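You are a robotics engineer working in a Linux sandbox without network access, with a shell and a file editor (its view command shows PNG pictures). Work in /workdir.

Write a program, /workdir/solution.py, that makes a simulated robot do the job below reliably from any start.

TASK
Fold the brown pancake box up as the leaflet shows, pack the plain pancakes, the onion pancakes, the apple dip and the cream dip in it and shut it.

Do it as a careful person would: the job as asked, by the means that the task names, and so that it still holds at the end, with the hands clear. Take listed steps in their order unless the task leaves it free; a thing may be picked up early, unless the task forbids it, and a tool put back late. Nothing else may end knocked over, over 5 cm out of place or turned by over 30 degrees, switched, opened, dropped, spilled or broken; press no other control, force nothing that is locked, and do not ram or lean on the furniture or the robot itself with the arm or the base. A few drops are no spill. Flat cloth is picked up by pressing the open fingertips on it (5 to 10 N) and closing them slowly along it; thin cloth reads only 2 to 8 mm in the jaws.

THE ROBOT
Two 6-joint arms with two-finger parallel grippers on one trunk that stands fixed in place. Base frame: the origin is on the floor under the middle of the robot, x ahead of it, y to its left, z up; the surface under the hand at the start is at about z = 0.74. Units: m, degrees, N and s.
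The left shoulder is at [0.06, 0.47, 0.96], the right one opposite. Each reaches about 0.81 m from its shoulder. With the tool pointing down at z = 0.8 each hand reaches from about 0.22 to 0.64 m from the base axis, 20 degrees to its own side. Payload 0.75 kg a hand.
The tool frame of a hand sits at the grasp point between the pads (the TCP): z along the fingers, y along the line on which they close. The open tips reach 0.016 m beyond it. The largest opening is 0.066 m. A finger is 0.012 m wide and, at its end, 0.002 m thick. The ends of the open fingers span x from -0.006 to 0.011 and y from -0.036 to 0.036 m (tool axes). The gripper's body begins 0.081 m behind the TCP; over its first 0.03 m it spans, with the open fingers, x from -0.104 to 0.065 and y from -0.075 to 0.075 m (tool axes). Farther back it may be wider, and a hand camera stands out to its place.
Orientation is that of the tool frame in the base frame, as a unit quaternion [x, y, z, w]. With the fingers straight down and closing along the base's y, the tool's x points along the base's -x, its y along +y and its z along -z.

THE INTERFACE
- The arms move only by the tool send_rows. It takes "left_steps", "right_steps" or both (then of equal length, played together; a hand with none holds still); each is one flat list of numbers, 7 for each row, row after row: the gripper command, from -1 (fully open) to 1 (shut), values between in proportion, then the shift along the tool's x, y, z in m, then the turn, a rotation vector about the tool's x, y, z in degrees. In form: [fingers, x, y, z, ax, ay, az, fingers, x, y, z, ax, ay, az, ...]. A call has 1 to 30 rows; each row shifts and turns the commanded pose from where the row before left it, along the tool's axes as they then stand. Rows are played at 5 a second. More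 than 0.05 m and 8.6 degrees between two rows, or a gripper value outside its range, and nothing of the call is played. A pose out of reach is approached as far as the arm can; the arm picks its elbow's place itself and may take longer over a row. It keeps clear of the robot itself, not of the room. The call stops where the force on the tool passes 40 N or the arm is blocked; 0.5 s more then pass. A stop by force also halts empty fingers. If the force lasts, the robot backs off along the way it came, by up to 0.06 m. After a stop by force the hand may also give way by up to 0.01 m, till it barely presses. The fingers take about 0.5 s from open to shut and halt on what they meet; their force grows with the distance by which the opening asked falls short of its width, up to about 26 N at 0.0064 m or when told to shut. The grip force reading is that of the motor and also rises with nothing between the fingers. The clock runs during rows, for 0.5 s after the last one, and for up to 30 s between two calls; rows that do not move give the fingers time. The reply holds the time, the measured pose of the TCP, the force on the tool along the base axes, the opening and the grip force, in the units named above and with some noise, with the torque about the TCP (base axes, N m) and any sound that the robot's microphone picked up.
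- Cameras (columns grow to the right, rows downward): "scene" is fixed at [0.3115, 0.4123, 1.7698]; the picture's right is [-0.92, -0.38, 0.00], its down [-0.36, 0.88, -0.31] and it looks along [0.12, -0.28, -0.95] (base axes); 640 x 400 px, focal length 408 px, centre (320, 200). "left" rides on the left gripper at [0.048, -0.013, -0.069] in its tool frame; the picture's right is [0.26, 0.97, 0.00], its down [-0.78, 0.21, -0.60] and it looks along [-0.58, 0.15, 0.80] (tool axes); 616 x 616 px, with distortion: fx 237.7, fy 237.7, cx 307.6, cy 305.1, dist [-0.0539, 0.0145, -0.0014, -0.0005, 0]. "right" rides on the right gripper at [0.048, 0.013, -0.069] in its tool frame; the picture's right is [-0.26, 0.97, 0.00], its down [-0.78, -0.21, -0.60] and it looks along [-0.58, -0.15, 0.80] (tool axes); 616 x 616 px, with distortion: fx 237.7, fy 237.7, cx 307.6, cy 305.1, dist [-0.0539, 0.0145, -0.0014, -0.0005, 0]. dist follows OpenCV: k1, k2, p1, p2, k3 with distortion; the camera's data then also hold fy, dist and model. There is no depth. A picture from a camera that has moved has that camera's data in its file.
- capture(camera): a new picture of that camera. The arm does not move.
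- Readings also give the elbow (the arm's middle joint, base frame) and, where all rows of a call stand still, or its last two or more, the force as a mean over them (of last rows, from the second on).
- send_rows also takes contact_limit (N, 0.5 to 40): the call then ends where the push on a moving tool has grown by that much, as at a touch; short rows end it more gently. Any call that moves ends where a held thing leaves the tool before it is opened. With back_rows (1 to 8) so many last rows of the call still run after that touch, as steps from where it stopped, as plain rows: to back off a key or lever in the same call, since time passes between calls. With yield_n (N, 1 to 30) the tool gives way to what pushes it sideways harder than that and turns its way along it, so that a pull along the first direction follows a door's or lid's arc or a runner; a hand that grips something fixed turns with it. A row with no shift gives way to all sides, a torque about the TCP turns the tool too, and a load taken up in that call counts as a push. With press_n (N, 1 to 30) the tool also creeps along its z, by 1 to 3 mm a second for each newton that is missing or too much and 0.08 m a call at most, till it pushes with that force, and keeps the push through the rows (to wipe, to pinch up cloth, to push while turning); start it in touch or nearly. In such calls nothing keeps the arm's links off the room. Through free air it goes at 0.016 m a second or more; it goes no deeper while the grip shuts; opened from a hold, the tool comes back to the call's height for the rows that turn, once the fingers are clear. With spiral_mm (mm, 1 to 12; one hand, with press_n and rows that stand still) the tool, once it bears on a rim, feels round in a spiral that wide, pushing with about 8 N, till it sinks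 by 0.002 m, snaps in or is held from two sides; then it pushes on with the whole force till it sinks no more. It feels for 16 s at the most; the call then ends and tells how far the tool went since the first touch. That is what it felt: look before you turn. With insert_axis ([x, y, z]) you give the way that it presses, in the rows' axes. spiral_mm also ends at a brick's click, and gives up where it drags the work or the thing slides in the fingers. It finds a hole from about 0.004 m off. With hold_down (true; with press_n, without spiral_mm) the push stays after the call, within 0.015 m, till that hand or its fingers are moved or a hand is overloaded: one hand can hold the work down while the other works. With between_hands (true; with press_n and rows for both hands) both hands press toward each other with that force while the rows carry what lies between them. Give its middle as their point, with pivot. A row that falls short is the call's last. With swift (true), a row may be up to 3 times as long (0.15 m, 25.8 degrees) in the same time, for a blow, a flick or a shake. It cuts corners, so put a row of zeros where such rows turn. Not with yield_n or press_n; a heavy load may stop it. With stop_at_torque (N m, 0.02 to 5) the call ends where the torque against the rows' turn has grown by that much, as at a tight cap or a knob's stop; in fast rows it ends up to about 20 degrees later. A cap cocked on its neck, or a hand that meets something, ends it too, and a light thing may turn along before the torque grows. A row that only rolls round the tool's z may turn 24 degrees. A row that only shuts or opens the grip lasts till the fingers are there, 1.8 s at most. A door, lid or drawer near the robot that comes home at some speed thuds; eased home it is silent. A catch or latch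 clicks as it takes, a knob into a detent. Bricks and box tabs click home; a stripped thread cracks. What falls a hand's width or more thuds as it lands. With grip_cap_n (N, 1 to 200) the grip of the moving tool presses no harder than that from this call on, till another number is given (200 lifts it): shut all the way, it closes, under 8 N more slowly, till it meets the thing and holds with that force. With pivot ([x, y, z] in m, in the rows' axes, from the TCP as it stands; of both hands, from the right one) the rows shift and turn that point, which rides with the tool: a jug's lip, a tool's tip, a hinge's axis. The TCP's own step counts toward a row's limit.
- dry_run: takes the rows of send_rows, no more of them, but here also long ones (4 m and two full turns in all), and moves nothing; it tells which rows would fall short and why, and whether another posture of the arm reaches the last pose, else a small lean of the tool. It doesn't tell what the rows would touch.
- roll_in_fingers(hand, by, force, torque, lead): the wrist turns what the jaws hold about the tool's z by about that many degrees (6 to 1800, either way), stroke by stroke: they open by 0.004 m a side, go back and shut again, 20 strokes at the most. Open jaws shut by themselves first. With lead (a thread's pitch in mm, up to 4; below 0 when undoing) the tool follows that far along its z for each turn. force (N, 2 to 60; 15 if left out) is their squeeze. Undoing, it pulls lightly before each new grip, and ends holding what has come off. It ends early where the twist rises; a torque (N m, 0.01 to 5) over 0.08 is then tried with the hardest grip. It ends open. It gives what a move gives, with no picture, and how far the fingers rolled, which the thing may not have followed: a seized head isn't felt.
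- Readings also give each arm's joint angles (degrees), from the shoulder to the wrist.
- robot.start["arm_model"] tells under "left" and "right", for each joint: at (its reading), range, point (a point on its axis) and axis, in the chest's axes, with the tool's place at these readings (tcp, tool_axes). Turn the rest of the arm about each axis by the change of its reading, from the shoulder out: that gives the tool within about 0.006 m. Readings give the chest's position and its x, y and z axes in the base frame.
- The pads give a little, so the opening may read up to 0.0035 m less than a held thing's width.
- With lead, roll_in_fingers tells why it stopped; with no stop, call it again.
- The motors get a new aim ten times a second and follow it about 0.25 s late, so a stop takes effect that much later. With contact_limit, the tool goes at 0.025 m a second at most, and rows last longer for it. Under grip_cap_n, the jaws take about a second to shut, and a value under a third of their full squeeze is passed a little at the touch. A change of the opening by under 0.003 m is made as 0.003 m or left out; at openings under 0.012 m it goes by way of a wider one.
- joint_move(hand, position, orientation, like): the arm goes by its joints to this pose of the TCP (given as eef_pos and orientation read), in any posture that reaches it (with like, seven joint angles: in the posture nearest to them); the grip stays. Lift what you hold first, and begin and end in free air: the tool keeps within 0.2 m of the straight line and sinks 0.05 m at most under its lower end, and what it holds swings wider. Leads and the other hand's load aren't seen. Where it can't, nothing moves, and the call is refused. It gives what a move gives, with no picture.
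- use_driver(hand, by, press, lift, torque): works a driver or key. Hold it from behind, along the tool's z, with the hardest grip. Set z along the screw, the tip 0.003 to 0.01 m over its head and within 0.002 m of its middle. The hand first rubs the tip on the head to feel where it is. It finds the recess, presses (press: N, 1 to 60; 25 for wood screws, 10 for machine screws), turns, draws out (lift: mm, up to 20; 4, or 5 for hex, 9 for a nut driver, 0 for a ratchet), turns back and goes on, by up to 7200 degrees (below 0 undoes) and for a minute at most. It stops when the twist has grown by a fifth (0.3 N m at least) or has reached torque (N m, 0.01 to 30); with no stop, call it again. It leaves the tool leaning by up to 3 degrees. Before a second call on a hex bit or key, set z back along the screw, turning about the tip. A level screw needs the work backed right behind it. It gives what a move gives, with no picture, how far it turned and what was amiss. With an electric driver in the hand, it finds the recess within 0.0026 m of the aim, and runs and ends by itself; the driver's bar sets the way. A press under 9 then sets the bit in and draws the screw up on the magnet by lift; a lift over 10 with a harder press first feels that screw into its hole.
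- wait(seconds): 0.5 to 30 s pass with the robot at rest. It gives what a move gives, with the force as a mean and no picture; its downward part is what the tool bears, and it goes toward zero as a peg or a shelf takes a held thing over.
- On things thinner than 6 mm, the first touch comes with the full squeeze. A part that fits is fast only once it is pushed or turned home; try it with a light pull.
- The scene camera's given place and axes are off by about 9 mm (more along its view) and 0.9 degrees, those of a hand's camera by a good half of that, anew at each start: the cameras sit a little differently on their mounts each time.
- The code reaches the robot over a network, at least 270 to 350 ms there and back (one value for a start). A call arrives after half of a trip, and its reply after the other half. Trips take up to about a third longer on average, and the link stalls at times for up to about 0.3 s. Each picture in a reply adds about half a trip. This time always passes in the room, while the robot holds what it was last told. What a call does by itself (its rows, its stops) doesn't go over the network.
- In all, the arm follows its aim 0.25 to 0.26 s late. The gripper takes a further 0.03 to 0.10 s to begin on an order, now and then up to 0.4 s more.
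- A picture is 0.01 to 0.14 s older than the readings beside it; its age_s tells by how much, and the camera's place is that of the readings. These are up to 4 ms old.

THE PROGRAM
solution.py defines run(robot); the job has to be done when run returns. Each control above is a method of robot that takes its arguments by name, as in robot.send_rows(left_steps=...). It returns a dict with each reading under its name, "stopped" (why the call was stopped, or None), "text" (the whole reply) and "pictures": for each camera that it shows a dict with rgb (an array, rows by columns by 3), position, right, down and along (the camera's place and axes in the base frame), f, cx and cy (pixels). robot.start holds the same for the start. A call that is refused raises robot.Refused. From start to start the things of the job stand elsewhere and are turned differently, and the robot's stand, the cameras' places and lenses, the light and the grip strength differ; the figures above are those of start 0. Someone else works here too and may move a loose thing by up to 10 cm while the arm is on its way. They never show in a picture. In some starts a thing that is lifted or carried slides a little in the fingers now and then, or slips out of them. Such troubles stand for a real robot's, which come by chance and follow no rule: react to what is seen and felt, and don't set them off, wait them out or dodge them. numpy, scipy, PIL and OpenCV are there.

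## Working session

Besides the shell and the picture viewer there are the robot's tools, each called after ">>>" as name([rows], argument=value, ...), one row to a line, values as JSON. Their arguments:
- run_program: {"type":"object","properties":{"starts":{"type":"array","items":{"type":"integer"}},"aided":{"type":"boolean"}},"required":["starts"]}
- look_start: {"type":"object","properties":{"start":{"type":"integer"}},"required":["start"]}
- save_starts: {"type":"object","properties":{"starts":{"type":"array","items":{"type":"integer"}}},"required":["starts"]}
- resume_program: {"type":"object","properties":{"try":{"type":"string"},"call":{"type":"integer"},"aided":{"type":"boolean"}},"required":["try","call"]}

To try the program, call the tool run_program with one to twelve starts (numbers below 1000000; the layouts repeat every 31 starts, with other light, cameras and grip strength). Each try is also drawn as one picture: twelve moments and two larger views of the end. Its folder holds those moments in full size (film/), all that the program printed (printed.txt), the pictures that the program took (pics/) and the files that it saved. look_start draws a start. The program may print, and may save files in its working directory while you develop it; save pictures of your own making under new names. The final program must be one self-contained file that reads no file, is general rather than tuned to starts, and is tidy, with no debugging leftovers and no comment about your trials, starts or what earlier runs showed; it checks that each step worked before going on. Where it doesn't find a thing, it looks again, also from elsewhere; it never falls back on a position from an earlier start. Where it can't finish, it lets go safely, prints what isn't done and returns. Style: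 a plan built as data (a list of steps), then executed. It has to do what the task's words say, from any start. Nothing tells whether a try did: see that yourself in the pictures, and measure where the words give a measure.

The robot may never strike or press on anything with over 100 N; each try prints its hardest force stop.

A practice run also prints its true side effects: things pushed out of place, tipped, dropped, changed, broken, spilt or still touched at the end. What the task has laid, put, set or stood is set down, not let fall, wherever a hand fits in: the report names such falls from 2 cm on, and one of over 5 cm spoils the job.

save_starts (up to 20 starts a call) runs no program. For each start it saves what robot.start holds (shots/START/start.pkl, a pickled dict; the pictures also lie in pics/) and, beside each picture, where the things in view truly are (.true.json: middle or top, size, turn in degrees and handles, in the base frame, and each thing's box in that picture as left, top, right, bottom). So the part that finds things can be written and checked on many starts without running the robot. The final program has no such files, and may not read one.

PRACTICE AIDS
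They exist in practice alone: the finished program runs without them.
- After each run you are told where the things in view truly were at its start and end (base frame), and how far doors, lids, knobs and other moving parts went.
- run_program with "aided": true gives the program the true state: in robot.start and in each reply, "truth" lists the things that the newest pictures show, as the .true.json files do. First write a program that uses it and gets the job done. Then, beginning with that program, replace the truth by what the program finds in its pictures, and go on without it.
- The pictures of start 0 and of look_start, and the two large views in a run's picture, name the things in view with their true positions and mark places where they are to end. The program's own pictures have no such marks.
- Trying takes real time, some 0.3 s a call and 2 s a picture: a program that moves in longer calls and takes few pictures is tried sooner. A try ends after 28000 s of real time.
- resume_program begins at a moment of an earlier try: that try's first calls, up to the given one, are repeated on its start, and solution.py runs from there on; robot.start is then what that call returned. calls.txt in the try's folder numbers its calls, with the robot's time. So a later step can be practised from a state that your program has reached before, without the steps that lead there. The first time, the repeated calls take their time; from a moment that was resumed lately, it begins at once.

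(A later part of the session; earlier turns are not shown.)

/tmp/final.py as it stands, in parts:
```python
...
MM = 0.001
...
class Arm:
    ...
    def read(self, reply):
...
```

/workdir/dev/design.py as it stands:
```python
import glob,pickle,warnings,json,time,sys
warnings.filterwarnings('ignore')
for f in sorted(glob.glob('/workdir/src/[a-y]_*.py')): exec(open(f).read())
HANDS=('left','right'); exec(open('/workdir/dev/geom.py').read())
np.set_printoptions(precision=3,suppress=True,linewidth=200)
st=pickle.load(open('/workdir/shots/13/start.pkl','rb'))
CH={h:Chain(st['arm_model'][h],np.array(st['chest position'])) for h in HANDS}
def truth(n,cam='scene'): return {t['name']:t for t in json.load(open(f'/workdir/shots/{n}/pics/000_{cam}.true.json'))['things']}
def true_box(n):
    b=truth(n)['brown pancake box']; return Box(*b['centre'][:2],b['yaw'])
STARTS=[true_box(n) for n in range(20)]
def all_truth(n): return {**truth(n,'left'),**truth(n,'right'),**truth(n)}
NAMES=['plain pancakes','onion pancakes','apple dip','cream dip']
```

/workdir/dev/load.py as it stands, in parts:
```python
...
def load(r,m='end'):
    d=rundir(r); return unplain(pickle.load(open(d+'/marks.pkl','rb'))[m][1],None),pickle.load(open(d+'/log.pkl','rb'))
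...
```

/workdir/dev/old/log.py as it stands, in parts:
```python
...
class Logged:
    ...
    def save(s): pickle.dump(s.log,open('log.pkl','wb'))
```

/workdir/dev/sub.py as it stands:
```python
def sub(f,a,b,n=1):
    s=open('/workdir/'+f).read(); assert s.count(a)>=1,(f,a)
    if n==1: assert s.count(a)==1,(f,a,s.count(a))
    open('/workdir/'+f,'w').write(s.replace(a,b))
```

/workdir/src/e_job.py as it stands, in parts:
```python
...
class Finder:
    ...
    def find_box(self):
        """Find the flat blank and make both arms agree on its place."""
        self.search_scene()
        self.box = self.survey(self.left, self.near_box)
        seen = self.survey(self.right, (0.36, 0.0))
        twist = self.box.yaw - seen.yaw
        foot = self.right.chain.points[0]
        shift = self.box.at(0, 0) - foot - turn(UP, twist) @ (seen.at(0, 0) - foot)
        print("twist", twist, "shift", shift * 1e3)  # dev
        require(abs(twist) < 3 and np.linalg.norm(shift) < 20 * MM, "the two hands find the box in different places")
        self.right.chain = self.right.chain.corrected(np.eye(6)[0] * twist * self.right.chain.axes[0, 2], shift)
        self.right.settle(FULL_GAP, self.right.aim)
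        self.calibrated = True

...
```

```bash
cd /workdir && cat src/d_tubs.py && cat src/g_pack.py && cat src/i_plan.py
```

```text
TUB_RADIUS, LABEL_RADIUS, TUB_HEIGHT = 27.8, 20.3, 26.5
RAYS = np.array([heading(azimuth)[:2] for azimuth in range(0, 360, 10)])
# How much bluer than its white label each thing's edge is, as a logarithm.
TINTS = {"plain pancakes": 0.03, "onion pancakes": -0.37, "apple dip": -0.9, "cream dip": 0.85}


def level_picture(view, middle, half):
    """The logarithm of the colours on a level square round a point, a cell for each mm."""
    offsets = np.arange(-half, half + 1) * MM
    grid = middle + np.dstack([*np.meshgrid(offsets, offsets, indexing="ij"), np.zeros((len(offsets),) * 2)])
    pixels = view.project(grid).astype(np.float32)
    return np.log(cv2.remap(view.rgb, pixels[..., 0], pixels[..., 1], cv2.INTER_LINEAR) + 8)


def on_rings(picture, cell, radii):
    """A picture's colours on circles round a cell."""
    cells = (cell + RAYS[:, None] * np.asarray(radii)[:, None]).astype(np.float32)
    return cv2.remap(picture, cells[..., 1], cells[..., 0], cv2.INTER_LINEAR).reshape(-1, 3)


def roundness(picture, radius):
    """For each cell, how plainly an edge runs round it at this distance, from 0 to 1."""
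    rows, columns = np.gradient(cv2.GaussianBlur(picture, (0, 0), 1.0), axis=(0, 1))
    score = 0
    for ray in RAYS:
        across = np.linalg.norm(rows * ray[0] + columns * ray[1], axis=2)
        along = np.linalg.norm(rows * ray[1] - columns * ray[0], axis=2)
        edge = np.maximum(across - along, 0) / (across + 0.05)
        score += cv2.warpAffine(edge, np.c_[np.eye(2), -radius * ray[::-1]], edge.shape)
    return score / len(RAYS)


def find_tubs(view, near, half):
    """The foot of each tub that stands within half mm of a point and as high as it, by name."""
    picture = level_picture(view, near + UP * TUB_HEIGHT * MM, half + 32)
    rim = roundness(picture, TUB_RADIUS)
    score = rim + 0.5 * roundness(picture, LABEL_RADIUS)
    peaks = np.argwhere((score == cv2.dilate(score, np.ones((41, 41), np.uint8))) & (score > 0.5) & (rim > 0.38))
    found = {}
    for cell in sorted(peaks, key=lambda cell: score[tuple(cell)]):
        label = np.percentile(on_rings(picture, cell, [9, 12, 15]), 70, axis=0)
        red, _, blue = np.median(on_rings(picture, cell, [24]), 0) - label
        if label.mean() > 4.5 and abs(label[0] - label[1]) < 0.35:
            name = min(TINTS, key=lambda name: abs(TINTS[name] - blue + red))
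            found[name] = near + np.r_[cell - half - 32, 0] * MM
    return found


# ---------------------------------------------------------------- packing

COUNTER = Box(0.425, 0.205, -86)  # where the box is filled and shut
HANDOVER = np.array([0.287, 0.12, TABLE])  # where a tub is left for the hand that stows it
PLACES = {"plain pancakes": (-35, 35), "onion pancakes": (35, 35), "apple dip": (-35, -29), "cream dip": (35, -29)}
TRAY_LOOKS = [(0.42, -0.14), (0.31, -0.14), (0.52, -0.17), (0.40, -0.28), (0.36, -0.02)]
TRAY_FLOOR, TRAY_RIM, CARRY_HEIGHT = 4, 13, 78  # mm
SOFT_GRIP = 4  # N
STAND_FRONT, STAND_TOP = 0.178, 0.85  # the space that the robot keeps clear round its stand
SWINGS = sorted(range(-180, 180, 20), key=abs)
# Points on an open hand, in tool axes: the fingers, their rail and the two cameras.
HAND = MM * np.array(
    [(2.5 + x * (5 + 25 * k), side * y, 16 - 66 * k)
     for k in np.linspace(0, 1, 12) for x in (-1, 0, 1) for y in (33, 34.5 + 25.5 * k) for side in (-1, 1)]
    + [(x, y, -81) for x in (-25, 25) for y in range(-75, 76, 25)]
    + [(x, y, -68) for x in (40, 65) for y in (-28, 0, 28)]
    + [(x, y, z) for x in (-104, -82, -60) for y in (-25, 0, 25) for z in (-150, -125, -100)])


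def tub_grasp(foot, axes, gap=FULL_GAP):
    return Pose(foot + UP * 0.018, axes, gap, PAD)


class Packer(Folder):
    def tub_views(self):
        """Pictures, taken as they are needed, of the tray and round it, the table before the box, and its inside."""
        for x, y in TRAY_LOOKS:
            view = self.right.look_from(Pose([x, y, 0.96], pointing(10, 85, -90), FULL_GAP))
            yield view, np.array([x, y, TABLE + TRAY_FLOOR * MM])
        self.right.travel(REST["right"])
        self.left.travel(self.left.goal.aloft(220))
        views = [self.left.look_from(Pose([0.29, y, 0.96], pointing(-80, 85, -90), FULL_GAP)) for y in (0.30, 0.20)]
        for view in views + self.overviews():
            yield view, self.box.at(20, -100, 2)

    def look_for(self, name):
        if name not in self.tubs:
            for view, middle in self.tub_views():
                self.tubs.update(find_tubs(view, middle, 200))
                print("tubs", self.tubs)  # dev
                if name in self.tubs:
                    break
        require(name in self.tubs, f"the {name} is not to be found")
        return self.tubs[name]

    def spot(self, view, name):
        """The foot of a tub that still stands about where it was last seen."""
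        near = self.tubs.pop(name)
        found = find_tubs(view, near, 120)
        require(name in found, f"the {name} is no longer there")
        self.tubs[name] = found[name]
        print("spot", name, found[name], round(np.linalg.norm(found[name] - near) / MM))  # dev
        require(np.linalg.norm(found[name] - near) < 15 * MM, f"the {name} has been moved")
        return found[name]

    def place_of(self, name):
        return self.box.at(*PLACES[name], CARD)

    def packed(self, name):
        return np.linalg.norm(self.look_for(name) - self.place_of(name)) < 15 * MM

    def room(self, pose, name):
        """By how many mm an open hand stays clear of the stand, the tray, the box and all tubs but one."""
        points = HAND @ pose.axes.T + pose.tcp
        gaps = [np.maximum(points[:, 0] - STAND_FRONT, points[:, 2] - STAND_TOP) / MM,
                (points[:, 2] - TABLE) / MM - TRAY_RIM * (HAND[:, 2] < -0.03)]
        for foot in (foot for other, foot in self.tubs.items() if other != name):
            x, y, z = (points - foot).T / MM
            gaps.append(np.maximum(np.hypot(x, y) - TUB_RADIUS, z - TUB_HEIGHT))
        for panel, (*_, outline) in PANELS.items():
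            R, t = self.box.placing(panel)
            local = (points - t) @ R / MM
            gaps.append(np.maximum([*np.min(outline, 0), 0] - local, local - [*np.max(outline, 0), CARD]).max(1))
        return np.min(gaps)

    def free_grasp(self, arm, name, foot, choices):
        """The first of these hand axes that lets an arm get at a tub with ease, else the best that will just do."""
        best, least = None, 0
        for axes in choices:
            poses = [tub_grasp(foot, axes).backed(mm) for mm in (0, 40, 90)]
            ease = min(self.room(pose, name) for pose in poses)
            ease = ease if ease < least else min(ease, arm.slack(*poses) + 2)
            if ease > 3.5:
                return axes
            if ease > least:
                best, least = axes, ease
        return best

    def pick(self, arm, name, axes):
        """Come down on a tub, looking twice on the way, and take it softly by its sides."""
        grasp = tub_grasp(self.spot(arm.look_from(tub_grasp(self.tubs[name], axes).backed(90)), name), axes)
        arm.move(grasp.backed(90), grasp.backed(40), step=14, rest=2)
        self.spot(arm.look(), name)
        foot = self.tubs.pop(name)
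        arm.move(tub_grasp(foot, axes), step=6, rest=1)
        say("around", arm)
        require(arm.miss[2] < 6 * MM, f"a finger has come down on something beside the {name}")
        arm.grip(0, rows=5, cap=SOFT_GRIP)
        say("gripped", arm)
        require(arm.opening > 40, f"the {name} was missed")
        self.carried = (arm, name, foot, axes)

    def put(self, arm, name, foot, axes, height=CARRY_HEIGHT, *via):
        """Carry a tub at this height and set it down."""
        grasp = tub_grasp(foot, axes, 0)
        up, above = arm.goal.aloft(height + 18), grasp.aloft(height + 18)
        for poses, step in [([up], 10), ([above.but(shift=shift) for shift in via] + [above], 18),
                            ([grasp.but(shift=UP * 0.024)], 9)]:
            arm.move(*poses, step=step, rest=1, laden=True)
            say("carry", arm)
            require(arm.opening > 40, f"the {name} slipped from the fingers")
        arm.move(grasp.but(shift=UP * 0.008), grasp.but(shift=-UP * 0.001), step=3, rest=1, laden=True)
        say("down", arm)
        arm.grip(61.5)
        self.carried, self.tubs[name] = None, foot
        arm.move(arm.goal.backed(90), step=12, rest=1)
        say("off", arm)

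    def fetch(self, name):
        """The right hand takes a tub from wherever it stands and leaves it before the box."""
        def bearing(foot):
            x, y = foot[:2] - arm.chain.points[0, :2]
            return np.degrees(np.arctan2(y, x))

        arm, foot = self.right, self.tubs[name]
        along, across, _ = self.box.local(foot)
        require(along > SIDE_CREASE or across < -WALL_CREASE, f"the {name} is out of reach")
        dip = ramp(np.linalg.norm(foot[:2] - arm.chain.points[0, :2]), [0.50, 0.62, 0.70], [76, 70, 55])
        aside = ramp(foot[0], [0.36, 0.44], [0, 1]) * ramp(foot[1], [-0.08, 0], [0, 25])
        axes = self.free_grasp(arm, name, foot, (pointing(bearing(foot) - aside + swing, dip, -90)
                                                 for dip in (dip, dip - 7, dip - 14, 90, 105, 120) for swing in SWINGS))
        require(axes is not None, f"there is no getting at the {name}")
        onto = self.free_grasp(arm, name, HANDOVER, (turn(UP, bearing(HANDOVER) - bearing(foot) + aside + swing) @ axes
                                                     for swing in SWINGS))
        require(onto is not None, f"there is no setting the {name} down before the box")
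        self.pick(arm, name, axes)
        self.put(arm, name, HANDOVER, onto, 42, flat(20, -85))

    @property
    def beside_box(self):
        return Pose(self.box.at(-120, -70, 150), self.box.pointing(0, 90, 0), FULL_GAP)

    def stowing_axes(self, name):
        """The left hand's axes for taking a tub as it has to be held in the box (or None), and for setting it down."""
        foot, onto = self.tubs[name], self.box.pointing(0, 90, 0, 25 * (PLACES[name][1] > 0))
        angle = 80 * (self.box.local(foot)[1] < -WALL_CREASE)
        return self.free_grasp(self.left, name, foot, (turn(UP, angle + swing) @ onto for swing in SWINGS[:9])), onto

    def stow(self, name):
        """The left hand sets a tub into its place in the box."""
        self.inspect()
        arm, (axes, onto) = self.left, self.stowing_axes(name)
        require(axes is not None, f"there is no getting at the {name}")
        arm.travel(self.beside_box)
        self.pick(arm, name, axes)
        self.put(arm, name, self.place_of(name), onto)
        self.tubs = {other: foot for other, foot in self.tubs.items() if not self.packed(other)}
        self.tubs.update(find_tubs(arm.look(), self.box.at(0, 0, CARD), 100))
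        print("in box", {n: self.box.local(p)[:2] for n, p in self.tubs.items()})  # dev
        arm.travel(self.beside_box)

    def pack(self, name):
        self.move_box(COUNTER)
        if self.packed(name):
            return
        if self.tubs[name][1] < HANDOVER[1] - 40 * MM or self.stowing_axes(name)[0] is None:
            self.fetch(name)
        self.right.travel(REST["right"])
        self.stow(name)
        require(self.packed(name), f"the {name} is not in its place in the box")

    def count_tubs(self):
        for name in PLACES:
            require(self.packed(name), f"the {name} is not in its place in the box")


# ---------------------------------------------------------------- the plan

TRIES = 4


class Step:
    """A part of the job: what it is called and what is done, how the right hand holds the box meanwhile,
    the folds that pictures have to show afterwards, and how many steps are gone back where it fails."""

    def __init__(self, what, action, *values, hold=None, shows=(), back=0):
        self.what, self.action, self.values = what, action, values
        self.hold, self.shows, self.back = hold, dict(shows), back

    def amiss(self, box):
        return ", ".join(f"the {panel} stands at {box.folds[panel]:.0f} degrees"
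                         for panel, (least, most) in self.shows.items() if not least <= box.folds[panel] <= most)


def lift_inner_wall(end, finger, hold):
    return Step(f"lift the {end} inner wall", Closer.pinch_up, "left inner", (-237.7, -32), 0, finger, 65, 9,
                hold=hold, shows={"left inner": (8, 60)})


def end_steps(end, hold):
    """The ears and the double wall of the end that lies at the left hand."""
    return [
        Step(f"swing in the {end} back ear", Closer.swing_ear, "back", hold=hold),
        Step(f"swing in the {end} front ear", Closer.swing_ear, "front", hold=hold, back=1,
             shows={"left back ear": (60, 125), "left front ear": (60, 125)}),
        Step(f"square the {end} back ear", Closer.square_ear, "back", hold=hold, back=2),
        Step(f"square the {end} front ear", Closer.square_ear, "front", hold=hold, back=2),
        Step(f"stand the long walls upright for the {end} end", Closer.stand_walls, hold=hold),
        Step(f"raise the {end} outer wall", Closer.raise_side, hold=hold),
        Step(f"roll the {end} inner wall down", Closer.roll_side, hold=hold, back=1),
        Step(f"press the {end} tabs home", Closer.press_side, hold=hold, back=3),
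    ]


PLAN = [
    Step("find the flat box", Closer.find_box),
    Step("lift the left back ear", Closer.pinch_up, "left back ear", (-EAR_EDGE, 94), 0, -1, 60, 6,
         shows={"left back ear": (10, 60)}),
    Step("raise the back wall", Closer.raise_back_wall, shows={"back wall": (35, 100)}, back=1),
    lift_inner_wall("left", -1, "flap"),
    Step("lift the front wall", Closer.pinch_up, "front wall", (55, -WALL_EDGE), 90, 1, 65, 10, 46,
         hold="flap", shows={"front wall": (10, 100)}),
    Step("raise the front wall", Closer.push_wall, "front wall", 135, hold="flap", shows={"front wall": (50, 100)}),
    Step("crease the front wall", Closer.crease_wall, "front wall", hold="flap"),
    Step("crease the back wall", Closer.crease_wall, "back wall", hold="flap"),
    *end_steps("left", "flap"),
    Step("turn the box round", Closer.move_box, TURNED),
    lift_inner_wall("right", 1, "wall"),
    *end_steps("right", "wall"),
    Step("turn the box back", Closer.move_box, COUNTER),
    *[Step(f"pack the {name}", Closer.pack, name) for name in PLACES],
    Step("see that all four tubs are in the box", Closer.count_tubs, back=len(PLACES)),
    Step("bend the lid's end flap", Closer.bend_tuck, hold="wall", shows={"tuck": (45, 100)}),
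    Step("bend the lid's left wing", Closer.swing_wing, hold="wall", shows={"left wing": (78, 115)}),
    Step("bend the lid's right wing", Closer.swing_far_wing, shows={"right wing": (78, 115)}),
    Step("lower the lid", Closer.lower_lid, hold="rim", shows={"lid": (25, 70)}),
    Step("shut the lid", Closer.tuck_in, hold="rim", shows={"lid": (82, 98)}),
    Step("take the hands away", Closer.rest),
]


def perform(job, step):
    """Do a step and check it."""
    if step.hold != job.held:
        if job.held:
            job.unhold()
        if not job.seen:
            job.inspect()
        if step.hold:
            job.hold(step.hold)
    job.seen = False
    step.action(job, *step.values)
    if step.shows:
        job.inspect(*step.shows)
        require(not step.amiss(job.box), step.amiss(job.box))


def achieve(job, step):
    """Try a step. Where it fails, let go and find the box again. Tell whether its result has come about."""
    before = job.box
    try:
        perform(job, step)
        return True
    except (Trouble, job.robot.Refused) as trouble:
        print(f"Could not {step.what}: {trouble}.")
    job.let_go()
    if job.box.mirror == before.mirror:
        job.box = job.box.but(before.folds)
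    if job.calibrated:
        job.inspect(*step.shows, *job.box.loose_walls, "left outer", lost=True)
    return bool(step.shows) and not step.amiss(job.box)


def run(robot):
    job, index, failures = Closer(robot), 0, Counter()
    job, index = resumed(job)  # dev
    try:
        while index < len(PLAN):
            job.next = index; mark(f"{index}" + "'" * sum(failures.values()), PLAN[index].what)  # dev
            if achieve(job, PLAN[index]):
                index += 1
            else:
                failures[index] += 1
                require(failures[index] < TRIES, f"{TRIES} tries to {PLAN[index].what} have failed")
                index -= PLAN[index].back
        print("The box is folded, packed and shut.")
    except Trouble as trouble:
        job.let_go()
        print(f"Stopped, since {trouble}. Not done: {'; '.join(step.what for step in PLAN[index:])}.")
```

```bash
cd /workdir && python3 - <<'E'
exec(open('/workdir/dev/sub.py').read())
sub('src/e_job.py','abs(twist) < 3 and np.linalg.norm(shift) < 20 * MM','abs(twist) < 5 and np.linalg.norm(shift) < 55 * MM')
E
cat dev/load.py; ls runs/072_start22 | head -60; ls runs/072_start22/pics | tail -40; grep -n "in box\|spot\|tubs" runs/072_start22/printed.txt | cut -c1-250
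```

```text
exec(open('/workdir/dev/design.py').read())
STATE=None; exec(open('/workdir/dev/harness.py').read()); np.set_printoptions(precision=3)
def rundir(r): return glob.glob(f'/workdir/runs/{r}*')[0]
def load(r,m='end'):
    d=rundir(r); return unplain(pickle.load(open(d+'/marks.pkl','rb'))[m][1],None),pickle.load(open(d+'/log.pkl','rb'))
def views(job,log,h):
    out=[]; a=getattr(job,h)
    for i,(n,kw,r) in enumerate(log):
        if h+'_eef_pos' in r: a.read(r); last=r
        if n=='capture' and kw['camera']==h:
            class R_:
                def capture(camera): return r
            a.robot=R_; v=a.look(); v.raw=r['pictures'][h]['rgb']; v.opening=a.opening; v.truth=last.get('truth'); v.call=i; out.append(v)
    return out
calls.txt
film
film.png
log.pkl
marks.pkl
pics
printed.txt
solution.py
555_right.json
555_right.png
557_right.json
557_right.png
559_right.json
559_right.png
561_right.json
561_right.png
565_left.json
565_left.png
567_left.json
567_left.png
570_left.json
570_left.png
572_left.json
572_left.png
576_left.json
576_left.png
578_left.json
578_left.png
592_left.json
592_left.png
594_left.json
594_left.png
609_left.json
609_left.png
611_left.json
611_left.png
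635_left.json
635_left.png
637_left.json
637_left.png
651_left.json
651_left.png
653_left.json
653_left.png
673_left.json
673_left.png
675_left.json
675_left.png
191:tubs {'plain pancakes': array([ 0.41, -0.05,  0.74]), 'apple dip': array([ 0.49, -0.04,  0.74]), 'onion pancakes': array([ 0.5 , -0.13,  0.74]), 'cream dip': array([ 0.42, -0.14,  0.74])}
192:spot plain pancakes [ 0.41 -0.05  0.74] 1
193:spot plain pancakes [ 0.41 -0.05  0.74] 0
203:spot plain pancakes [0.29 0.12 0.74] 2
204:spot plain pancakes [0.29 0.12 0.74] 1
212:in box {'apple dip': array([244.99,  49.75]), 'onion pancakes': array([340.52,  54.38]), 'cream dip': array([345.14, -26.11]), 'plain pancakes': array([-35.71,  35.47])}
214:spot onion pancakes [ 0.5  -0.14  0.74] 2
215:spot onion pancakes [ 0.5  -0.14  0.74] 1
225:spot onion pancakes [0.29 0.12 0.74] 3
226:spot onion pancakes [0.29 0.12 0.74] 0
234:in box {'apple dip': array([244.72,  50.04]), 'cream dip': array([344.86, -25.84]), 'plain pancakes': array([-35.64,  36.47]), 'onion pancakes': array([35.34, 33.71])}
236:spot apple dip [ 0.49 -0.04  0.74] 1
237:spot apple dip [ 0.49 -0.04  0.74] 1
247:spot apple dip [0.29 0.12 0.74] 1
248:spot apple dip [0.29 0.12 0.74] 0
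256:in box {'cream dip': array([345.02, -26.13]), 'plain pancakes': array([-35.72,  35.46]), 'onion pancakes': array([34.26, 32.79]), 'apple dip': array([-33.99, -28.8 ])}
258:spot cream dip [ 0.42 -0.14  0.74] 1
259:spot cream dip [ 0.42 -0.14  0.74] 0
269:spot cream dip [0.29 0.12 0.74] 0
270:spot cream dip [0.29 0.12 0.74] 0
278:in box {'onion pancakes': array([-34.91, -27.75]), 'cream dip': array([ 35.2 , -28.39])}
279:== 31 see that all four tubs are in the box #494 t=1257 
280:tubs {'onion pancakes': array([0.39, 0.24, 0.74]), 'cream dip': array([0.4 , 0.17, 0.74])}
281:tubs {'onion pancakes': array([0.39, 0.24, 0.74]), 'cream dip': array([0.4 , 0.17, 0.74])}
282:tubs {'onion pancakes': array([0.39, 0.24, 0.74]), 'cream dip': array([0.4 , 0.17, 0.74])}
283:tubs {'onion pancakes': array([0.39, 0.24, 0.74]), 'cream dip': array([0.4 , 0.17, 0.74])}
284:tubs {'onion pancakes': array([0.39, 0.24, 0.74]), 'cream dip': array([0.4 , 0.17, 0.74])}
285:tubs {'onion pancakes': array([0.46, 0.17, 0.74]), 'cream dip': array([0.4 , 0.16, 0.74]), 'plain pancakes': array([0.46, 0.24, 0.74]), 'apple dip': array([0.4 , 0.24, 0.74])}
```

```bash
cd /workdir && cat src/a_base.py src/b_arm.py
```

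```text
"""Folds the brown pancake box, packs the four tubs into it and shuts it.

Both arms first learn their own errors from pictures of the flat blank. The left hand then does the folding while
the right one holds the box down, and the right hand brings the tubs, which the left one stows. PLAN, at the end of
this file, lists the steps; each is checked by picture or by feel, and is tried again where it has not worked.
"""
import copy
import re
from collections import Counter
from contextlib import suppress
from functools import cached_property

import cv2
import numpy as np
from scipy.ndimage import map_coordinates
from scipy.optimize import least_squares
from scipy.spatial.transform import Rotation

MM = 0.001
TABLE = 0.740
UP = np.array([0.0, 0.0, 1.0])


class Trouble(Exception):
    """A step could not be done."""


class Stalled(Trouble):
    """A move was stopped before its end."""


def require(condition, complaint, kind=Trouble):
    if not condition:
        raise kind(complaint)


# ---------------------------------------------------------------- geometry

def unit(v):
    v = np.asarray(v, float)
    return v / np.linalg.norm(v)


def cos(degrees):
    return np.cos(np.radians(degrees))


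def sin(degrees):
    return np.sin(np.radians(degrees))


def turn(axis, degrees):
    x, y, z = unit(axis)
    k = np.array([[0, -z, y], [z, 0, -x], [-y, x, 0]])
    return np.eye(3) + sin(degrees) * k + (1 - cos(degrees)) * k @ k


def rotvec(R):
    return Rotation.from_matrix(R).as_rotvec(degrees=True)


def from_rotvec(v):
    return Rotation.from_rotvec(v, degrees=True).as_matrix()


def orthonormal(M):
    u, _, v = np.linalg.svd(M)
    return u @ v


def frame(z, y):
    """Tool axes with the fingers along z, closing as nearly as possible along y."""
    z = unit(z)
    y = unit(np.asarray(y, float) - z * np.dot(y, z))
    return np.column_stack([np.cross(y, z), y, z])


def heading(azimuth, dip=0.0):
    return np.array([cos(azimuth) * cos(dip), sin(azimuth) * cos(dip), -sin(dip)])


def pointing(azimuth, dip, roll=0.0, lean=0.0):
    """Tool axes for fingers pointing this way. Unrolled, they close in the upright plane, the +y finger on top;
    lean swings them about the line on which they close."""
    return frame(heading(azimuth, dip), heading(azimuth, dip - 90)) @ turn([0, 1, 0], lean) @ turn(UP, roll)


def sweep(first, last, step):
    """Values from first to last, both included, no more than step apart."""
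    return np.linspace(first, last, int(np.ceil(abs(last - first) / step)) + 1)


def ramp(x, xs, ys):
    return float(np.interp(x, xs, ys))


# ---------------------------------------------------------------- the arms

MOVING_JOINTS = [0, 1, 3, 4, 5, 6]
JOINT_GIVE = np.array([0.7, 0.21, 0.15, 1.0, 0.35, 0.8])  # degrees per N m
FULL_GAP = 66.0
HARD_PUSH = 35.0  # N
TIP = np.array([2.5, 0.0, 16.0]) * MM
PALM = np.array([0.0, 0.0, -50.0]) * MM


def fingertip(side, gap):
    """The end of the +y (1) or -y (-1) finger's pad, in tool axes."""
    return TIP + [0, side * gap / 2 * MM, 0]


class Pose:
    """A wanted state of a hand: its point 'at' (tool axes) lies at 'place'; gap in mm, push in N.
    Mirrored axes give the mirror image of a pose, in which the fingers change places."""

    def __init__(self, place, axes, gap, at=TIP, push=(0, 0, 0)):
        swap = np.array([1, np.sign(np.linalg.det(axes)), 1])
        self.place, self.axes, self.gap = np.array(place, float), axes * swap, gap
        self.at, self.push = at * swap, np.array(push, float)

    @property
    def tcp(self):
        return self.place - self.axes @ self.at

    def but(self, shift=0.0, **changes):
        values = {**vars(self), **changes}
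        values["place"] = values["place"] + shift
        return Pose(**values)

    def aloft(self, height=115):
        """The same pose, raised to at least so many mm over the table."""
        return self.but(shift=UP * max(TABLE + height * MM - self.place[2], 0))

    def backed(self, mm):
        return self.but(shift=-self.axes[:, 2] * mm * MM, push=(0, 0, 0))

    def toward(self, other, step, degrees=6.0):
        """Poses on the straight way to another, this one left out."""
        start = self.tcp + self.axes @ other.at
        swing = rotvec(other.axes @ self.axes.T)
        n = max(1, int(np.ceil(max(np.linalg.norm(other.place - start) / (step * MM), np.linalg.norm(swing) / degrees,
                                   np.linalg.norm(other.push - self.push) / 5) - 1e-6)))
        return [Pose(start + (other.place - start) * k, from_rotvec(swing * k) @ self.axes,
                     self.gap + (other.gap - self.gap) * k, other.at, self.push + (other.push - self.push) * k)
                for k in np.arange(1, n + 1) / n]


class Chain:
    """Kinematics of one arm."""

    def __init__(self, model, chest):
        self.at = np.array(model["at"])[MOVING_JOINTS]
        self.points = np.array(model["point"])[MOVING_JOINTS] + chest
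        self.axes = np.array([unit(a) for a in np.array(model["axis"])[MOVING_JOINTS]])
        self.limits = np.array(model["range"])[MOVING_JOINTS] + [1.5, -1.5]
        self.tcp = np.array(model["tcp"]) + chest
        self.tool = orthonormal(np.array(model["tool_axes"]).T)

    def corrected(self, offsets, shift):
        """The same arm with its joints truly so many degrees beyond their readings and its foot shifted."""
        other = copy.copy(self)
        other.at, other.points, other.tcp = self.at - offsets, self.points + shift, self.tcp + shift
        return other

    def links(self, q):
        """The TCP's place and axes, and each joint's place and axis."""
        R, t = np.eye(3), np.zeros(3)
        points, axes = np.zeros((6, 3)), np.zeros((6, 3))
        for i in range(6):
            points[i], axes[i] = R @ self.points[i] + t, R @ self.axes[i]
            R = R @ turn(self.axes[i], q[i] - self.at[i])
            t = points[i] - R @ self.points[i]
        return R @ self.tcp + t, R @ self.tool, points, axes

    def pose(self, q):
        return self.links(q)[:2]

    def solve(self, p, R, q):
        """Joint angles for a pose, starting from q, and by how much they miss it.
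        Once a joint is at its limit, the hand's turn gives way before its place does."""
        q, free = np.array(q, float), np.ones(6, bool)
        for _ in range(40):
            here, axes_now, points, axes = self.links(q)
            lever = 0.2 if free.all() else 0.015
            miss = np.r_[p - here, lever * np.radians(rotvec(R @ axes_now.T))]
            J = np.hstack([np.cross(axes, here - points), lever * axes]).T * free
            step = np.degrees(np.linalg.solve(J.T @ J + 1e-6 * np.eye(6), J.T @ miss))
            if np.abs(step).max() < 0.002:
                break
            wanted = q + step * min(1, 20 / np.abs(step).max())
            q = np.clip(wanted, *self.limits.T)
            free &= q == wanted
        return q, np.linalg.norm(miss)

    def placed(self, q, at, place):
        """These joint angles, with shoulder and elbow changed so that a point of the hand comes to a place."""
        q = np.array(q, float)
        for _ in range(30):
            p, R, points, axes = self.links(q)
            J = np.cross(axes[:3], p + R @ at - points[:3]).T
            step = np.degrees(np.linalg.solve(J.T @ J + 1e-5 * np.eye(3), J.T @ (place - p - R @ at)))
            if np.abs(step).max() < 0.02:
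                break
            q[:3] = np.clip(q[:3] + step * min(1, 25 / np.abs(step).max()), *self.limits[:3].T)
        return q

    def posture(self, p, R):
        """Joint angles for a pose with the wrist bent down, and by how much they miss it."""
        wrist = self.tool.T @ (self.points[4] - self.tcp)
        q = self.placed([0, 10, 90, 0, 0, 0], wrist, p + R @ wrist)
        _, flat, _, axes = self.links(q)
        basis = orthonormal(np.column_stack([axes[3], axes[4], np.cross(axes[3], axes[4])]))
        a, b, c = Rotation.from_matrix(basis.T @ R @ flat.T @ basis).as_euler("XYX", degrees=True)
        q[3:] = (np.array([a, b, c * np.sign(axes[5] @ axes[3])]) + 180) % 360 - 180
        return self.solve(p, R, np.clip(q, *self.limits.T))

    def give(self, q, force):
        """By how much the joints' aims have to lead for the fingertips to push with this force."""
        p, R, points, axes = self.links(q)
        return (np.cross(p + R @ TIP - points, force) * axes).sum(1) * JOINT_GIVE

    def play(self, q):
        """Where each joint's aim has to lie for it to stand at q: middle and half width of its friction band."""
        p, R, points, axes = self.links(q)
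        load = np.zeros(6)
        masses = [(6, p + R @ [-0.01, 0, -0.11], 0.9), (4, points[3], 0.7), (2, (points[1] + 2 * points[2]) / 3, 0.8)]
        for n, place, kg in masses:
            load[:n] += (np.cross(place - points[:n], -9.81 * kg * UP) * axes[:n]).sum(1)
        sag = np.array([0, -0.166, 0.109, 0, 0.024, 0]) + np.array([0, -0.119, -0.152, -0.436, -0.182, 0]) * load
        band = np.array([0.147, 0.141, 0.28, 0.14, 0.19, 0.13]) + np.array([0, 0.075, 0, 0, 0, 0]) * np.abs(load)
        return sag, band


class Arm:
    """One arm: moves through wanted true poses, allowing for joint offsets, sag and friction."""

    def __init__(self, robot, name):
        self.robot, self.name = robot, name
        self.partner, self.unsure, self.clicks = None, False, 0
        self.told = self.chain = Chain(robot.start["arm_model"][name], np.array(robot.start["chest position"]))
        self.read(robot.start)
        self.settle(FULL_GAP)
        (p, R), (place, axes) = self.read_pose, camera_pose(robot.start["pictures"][name])
        self.told_mount = self.mount = (R.T @ (place - p), R.T @ axes)

    def read(self, reply):
        n = self.name
        self.read_pose = (np.array(reply[n + "_eef_pos"]), Rotation.from_quat(reply[n + "_orientation"]).as_matrix())
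        self.q = self.told.solve(*self.read_pose, np.array(reply[n + "_joint angles"])[MOVING_JOINTS])[0]
        self.force = np.array(reply[n + "_force"])
        self.opening = reply[n + "_opening"] / MM
        sounds = [line for line in reply.get("text", "").splitlines() if line.startswith("heard")]
        self.clicks += sum(line.count("click") for line in sounds)

    def settle(self, gap, aim=None):
        """Take the arm's present place as its goal."""
        self.aim = aim or self.read_pose
        self.q_goal, self.drift, self.lead = self.q.copy(), np.zeros(6), np.zeros(6)
        self.goal = Pose(*self.pose, gap, at=np.zeros(3))

    @property
    def pose(self):
        return self.chain.pose(self.q)

    def point(self, at=TIP):
        p, R = self.pose
        return p + R @ at

    @property
    def miss(self):
        """From the goal to where the hand has got to."""
        return self.point(self.goal.at) - self.goal.place

    def look(self):
        picture = self.robot.capture(camera=self.name)["pictures"][self.name]
        place, axes = camera_pose(picture)
        R = axes @ self.told_mount[1].T
        view = View(picture, self.told.solve(place - R @ self.told_mount[0], R, self.q)[0])
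        return view.carried(self.chain, self.mount)

    def look_from(self, pose):
        self.travel(pose, rest=2)
        return self.look()

    def reached(self, pose, solution):
        if solution[1] > 0.002:
            raise Trouble(f"the {self.name} arm does not reach {np.round(pose.place, 3)}")
        return solution[0]

    def slack(self, *poses):
        """By how many degrees the joints stay within their ranges, and the wrist bent, in these poses."""
        solutions = [self.chain.posture(pose.tcp, pose.axes) for pose in poses]
        return min(min(np.abs(q - self.chain.limits.T).min(), q[4] - 15) if miss < 0.002 else -np.inf
                   for q, miss in solutions)

    def joints(self, pose, near):
        return self.reached(pose, self.chain.solve(pose.tcp, pose.axes, near))

    def row(self, pose, q):
        lead = self.told.give(q, pose.push)
        self.drift = np.clip(self.drift + (q + lead - self.q_goal - self.lead) / 0.12, -1, 1)
        sag, band = self.told.play(q)
        p, R = self.told.pose(q + lead + sag + band * self.drift)
        old_p, old_R = self.aim
        self.aim, self.q_goal, self.lead, self.goal = (p, R), q, lead, pose
        return [np.clip(1 - 2 * pose.gap / FULL_GAP, -1, 1), *(old_R.T @ (p - old_p)), *rotvec(old_R.T @ R)]

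    def play(self, track, laden=False, **options):
        """Play pairs of a pose and its joint angles, a row each. Unless the hand is laden, the move goes on
        where something leaves the fingers."""
        while track:
            rows, track = track[:30], track[30:]
            steps = [float(x) for pose, q in rows for x in self.row(pose, q)]
            try:
                reply = self.robot.send_rows(**{self.name + "_steps": steps}, **options)
            except self.robot.Refused as why:
                self.halted(self.opening)
                raise Trouble(f"the {self.name} arm's move was refused: {why}")
            self.read(reply)
            self.partner.read(reply)
            why, miss = reply["stopped"], np.linalg.norm(self.miss)
            if why:
                row = re.search(r"row (\d+)", why)
                (pose, q), *later = rows[min(int(row[1]) if row else 30, len(rows)) - 1:]
                self.halted(pose.gap)
                self.partner.resume()
                require("left the tool" in why and not laden, f"the {self.name} arm was held up: {why}", Stalled)
                track = [(part, self.joints(part, q)) for part in self.goal.toward(pose, 10)] + later + track
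            elif "out of reach" in reply["text"]:
                self.halted(self.goal.gap)
                require(miss < 7 * MM, f"the {self.name} arm does not get to its place")

    def halted(self, gap):
        """A stop leaves the aim where the hand barely presses."""
        self.settle(gap, self.told.pose(self.q + self.told.play(self.q)[0]))
        self.unsure = True

    def resume(self):
        """The other hand's stop has stopped this one too: press again if it did."""
        goal = self.goal
        self.halted(goal.gap)
        if goal.push.any():
            self.move(goal)

    def move(self, *poses, step=20.0, rest=0, **options):
        """Go through poses on straight lines, by step mm a row at most."""
        track = [(self.goal, self.q_goal)]
        for key in poses:
            for pose in track[-1][0].toward(key, step):
                last, q = track[-1]
                parts = np.abs(self.joints(pose, q) - q).max() / 12
                for part in last.toward(pose, step, 6.0 / parts) if parts > 1 else [pose]:
                    track.append((part, self.joints(part, track[-1][1])))
        self.play(track[1:] + track[-1:] * rest, **options)

    def press(self, poses, enough=lambda: False):
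        """Go through poses that push ever harder, until that is enough or nears what the arm may exert."""
        with suppress(Stalled):
            for pose in poses:
                self.move(pose, step=1.5, rest=1)
                say("press", self)
                if enough() or np.linalg.norm(self.force) > HARD_PUSH:
                    break

    def travel(self, *poses, rest=0):
        """Go through poses in free air: the hand on straight lines, the wrist joint by joint."""
        if self.unsure or np.linalg.norm(self.miss) > 0.008:
            with suppress(self.robot.Refused):
                self.anchor(self.goal, self.q_goal)
        track = [(self.goal, self.q_goal)]
        for key in poses:
            start, end = track[-1][1], self.reached(key, self.chain.posture(key.tcp, key.axes))
            first, last = (p + R @ PALM for p, R in map(self.chain.pose, (start, end)))
            way = [self.chain.placed(start + (end - start) * k, PALM, first + (last - first) * k)
                   for k in np.linspace(0, 1, 17)]
            places, turns = zip(*map(self.chain.pose, way))
            rows = np.cumsum([0] + [max(np.linalg.norm(places[i + 1] - places[i]) / 0.04,
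                                        np.abs(way[i + 1] - way[i]).max() / 14,
                                        np.linalg.norm(rotvec(turns[i + 1] @ turns[i].T)) / 7, 1e-3)
                                    for i in range(16)])
            for row in sweep(0, rows[-1], 1)[1:-1]:
                q = np.array([np.interp(row, rows, angles) for angles in np.transpose(way)])
                track.append((Pose(*self.chain.pose(q), key.gap, np.zeros(3)), q))
            track.append((key, end))
        self.play(track[1:] + track[-1:] * rest)

    def grip(self, gap, rows=3, cap=200):
        self.play([(self.goal.but(gap=gap), self.q_goal)] * rows, grip_cap_n=cap)

    def anchor(self, pose, q=None):
        """Go to a pose by the robot's own joint move, after which its aim is known exactly."""
        q = self.reached(pose, self.chain.posture(pose.tcp, pose.axes)) if q is None else q
        p, R = self.told.pose(q)
        self.read(self.robot.joint_move(hand=self.name, position=list(p), like=list(np.insert(q, 2, 0)),
                                        orientation=list(Rotation.from_matrix(R).as_quat())))
        self.settle(self.goal.gap, (p, R))
        self.unsure = False
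```

```bash
cd /workdir && sed -n 484,520p runs/072_start22/calls.txt | cut -c1-120; ls runs/072_start22/pics | sed -n '1,400p' | grep png | tr '\n' ' ' | cut -c1-3000; cat src/d_see.py | sed -n 1,70p
```

```text
484 1232.5 s capture
485 1235.3 s send_rows
486 1238.5 s send_rows
487 1241.0 s send_rows
488 1244.8 s send_rows
489 1247.1 s send_rows
490 1249.9 s send_rows
491 1251.5 s send_rows
492 1254.2 s send_rows
493 1254.5 s capture
494 1256.8 s send_rows
495 1258.8 s send_rows
496 1259.1 s capture
497 1262.2 s send_rows
498 1262.5 s capture
499 1266.0 s send_rows
500 1266.3 s capture
501 1269.6 s send_rows
502 1269.9 s capture
503 1273.4 s send_rows
504 1273.8 s capture
505 1277.0 s send_rows
506 1278.2 s send_rows
507 1282.3 s send_rows
508 1282.6 s capture
509 1284.6 s send_rows
510 1284.9 s capture
511 1286.4 s send_rows
512 1290.1 s send_rows
513 1290.4 s capture
514 1292.8 s send_rows
515 1293.1 s capture
516 1296.2 s send_rows
517 1301.2 s send_rows
518 1301.5 s capture
519 1303.5 s send_rows
520 1303.7 s capture
000_left.png 000_right.png 000_scene.png 001_scene.png 004_left.png 007_left.png 011_left.png 013_left.png 016_left.png 018_left.png 021_left.png 024_left.png 029_right.png 032_right.png 034_right.png 037_right.png 039_right.png 042_right.png 046_left.png 060_left.png 062_left.png 087_left.png 090_left.png 092_left.png 104_left.png 106_left.png 109_left.png 120_left.png 122_left.png 134_left.png 136_left.png 154_left.png 156_left.png 171_left.png 173_left.png 186_left.png 189_left.png 207_left.png 209_left.png 241_left.png 243_left.png 283_left.png 285_left.png 299_left.png 301_left.png 307_left.png 316_left.png 318_left.png 336_left.png 338_left.png 390_left.png 392_left.png 406_left.png 408_left.png 410_right.png 412_right.png 414_right.png 426_left.png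 428_left.png 432_left.png 434_left.png 444_left.png 447_right.png 449_right.png 461_left.png 464_left.png 468_left.png 470_left.png 479_left.png 482_right.png 484_right.png 497_left.png 499_left.png 503_left.png 505_left.png 515_left.png 518_right.png 520_right.png 532_left.png 534_left.png 539_left.png 541_left.png 550_left.png 553_right.png 555_right.png 557_right.png 559_right.png 561_right.png 565_left.png 567_left.png 570_left.png 572_left.png 576_left.png 578_left.png 592_left.png 594_left.png 609_left.png 611_left.png 635_left.png 637_left.png 651_left.png 653_left.png 673_left.png 675_left.png 
# ---------------------------------------------------------------- seeing

def camera_pose(picture):
    axes = orthonormal(np.column_stack([picture["right"], picture["down"], picture["along"]]))
    return np.array(picture["position"], float), axes


class View:
    """A picture with its camera; q holds the joint angles of the arm that carries it."""

    def __init__(self, picture, q=None):
        self.q = q
        self.place, self.axes = camera_pose(picture)
        self.focal = np.array([picture["f"], picture.get("fy", picture["f"])])
        self.centre = np.array([picture["cx"], picture["cy"]])
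        self.lens = np.array(picture.get("dist", np.zeros(5)), float)
        self.rgb = cv2.GaussianBlur(picture["rgb"].astype(np.float32), (0, 0), 0.7)
        self.light = self.rgb.mean(2)
        self.redness = (self.rgb[..., 0] - self.rgb[..., 1]) / (3 * self.light + 10)

    def carried(self, chain, mount):
        p, R = chain.pose(self.q)
        self.place, self.axes = p + R @ mount[0], R @ mount[1]
        return self

    @cached_property
    def kinds(self):
        """1 where the picture shows brown card, -1 where it shows the green table or the red tray, else 0."""
        pixels = self.project(np.stack(np.meshgrid(sweep(0.26, 0.6, 0.01), sweep(-0.25, 0.65, 0.01), TABLE), -1))
        red, light = self.sample(self.redness, pixels, 0), self.sample(self.light, pixels, 0)
        dark = 0.4 * np.percentile(light[light > 0], 80)
        red = self.redness - np.percentile(red[light > 1.5 * dark], 10)
        return (self.light > dark) * np.select([red < 0.06, red < 0.23, red > 0.3], [-1.0, 1.0, -1.0])

    def kind_at(self, points):
        return self.sample(self.kinds, self.project(points), 0)

    def above(self, box):
        """This camera, turned to a box and with a lens wide enough to show all of it."""
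        other = copy.copy(self)
        other.axes, other.focal = frame(box.at(0, 60) - self.place, self.axes[:, 1]), self.focal / 2.5
        return other

    def project(self, points):
        local = (np.asarray(points) - self.place) @ self.axes
        x, y = np.moveaxis(local[..., :2] / np.maximum(local[..., 2:], 1e-3), -1, 0)
        k1, k2, p1, p2, k3 = self.lens
        r2 = np.minimum(x * x + y * y, 4.0)
        radial = 1 + r2 * (k1 + r2 * (k2 + r2 * k3))
        u, v = x * radial + 2 * p1 * x * y + p2 * (r2 + 2 * x * x), y * radial + p1 * (r2 + 2 * y * y) + 2 * p2 * x * y
        return np.clip(np.stack([u, v], -1) * self.focal + self.centre, -1e5, 1e5)

    def sample(self, image, pixels, outside=np.nan):
        return map_coordinates(image, [pixels[..., 1], pixels[..., 0]], order=1, cval=outside)


def edge_samples(name, spacing=5.0):
    """Points along a panel's outline, with the outward normal at each (flat coordinates, mm)."""
    corners = np.array(PANELS[name][3], float)
    following = np.roll(corners, -1, 0)
    sense = np.sign((corners[:, 0] * following[:, 1] - corners[:, 1] * following[:, 0]).sum())
    points, normals = [], []
    for a, b in zip(corners, following):
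        n = int(np.linalg.norm(b - a) / spacing)
        for k in range(n):
            points.append([*(a + (b - a) * (k + 0.5) / n), CARD / 2])
            normals.append([*(sense * unit(b - a)[::-1] * [1, -1]), 0])
    return np.array(points), np.array(normals)
```

```bash
cd /workdir && python3 - <<'E'
from PIL import Image
d='runs/072_start22/pics/'
ims=[Image.open(d+n) for n in ['515_left.png','550_left.png','570_left.png','572_left.png']]
W=Image.new('RGB',(1232,1232))
for i,im in enumerate(ims): W.paste(im,((i%2)*616,(i//2)*616))
W.save('/tmp/a.png')
E
python3 - <<'E'
exec(open('/workdir/dev/load.py').read())
job,log=load('072_start22','31')
print([ (i,kw['camera']) for i,(n,kw,r) in enumerate(log) if n=='capture' and i>430])
E
grep -n capture runs/072_start22/calls.txt | tail -40 | tr '\n' ';'
```

```text
[(442, 'left'), (444, 'left'), (448, 'left'), (450, 'left'), (459, 'left'), (462, 'right'), (464, 'right'), (476, 'left'), (478, 'left'), (482, 'left'), (484, 'left'), (493, 'left'), (496, 'right'), (498, 'right'), (500, 'right'), (502, 'right'), (504, 'right'), (508, 'left'), (510, 'left'), (513, 'left'), (515, 'left'), (518, 'left'), (520, 'left'), (534, 'left'), (536, 'left'), (550, 'left'), (552, 'left'), (575, 'left'), (577, 'left'), (591, 'left'), (593, 'left'), (612, 'left'), (614, 'left')]
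408:408 1047.6 s capture;410:410 1049.9 s capture;414:414 1063.8 s capture;416:416 1066.8 s capture;425:425 1089.0 s capture;428:428 1094.6 s capture;430:430 1097.5 s capture;442:442 1130.9 s capture;444:444 1133.2 s capture;448:448 1147.0 s capture;450:450 1150.0 s capture;459:459 1171.9 s capture;462:462 1176.8 s capture;464:464 1179.8 s capture;476:476 1213.4 s capture;478:478 1215.7 s capture;482:482 1229.5 s capture;484:484 1232.5 s capture;493:493 1254.5 s capture;496:496 1259.1 s capture;498:498 1262.5 s capture;500:500 1266.3 s capture;502:502 1269.9 s capture;504:504 1273.8 s capture;508:508 1282.6 s capture;510:510 1284.9 s capture;513:513 1290.4 s capture;515:515 1293.1 s capture;518:518 1301.5 s capture;520:520 1303.7 s capture;534:534 1339.4 s capture;536:536 1342.2 s capture;550:550 1385.2 s capture;552:552 1387.9 s capture;575:575 1455.5 s capture;577:577 1458.2 s capture;591:591 1506.7 s capture;593:593 1509.0 s capture;612:612 1556.6 s capture;614:614 1558.9 s capture;
```

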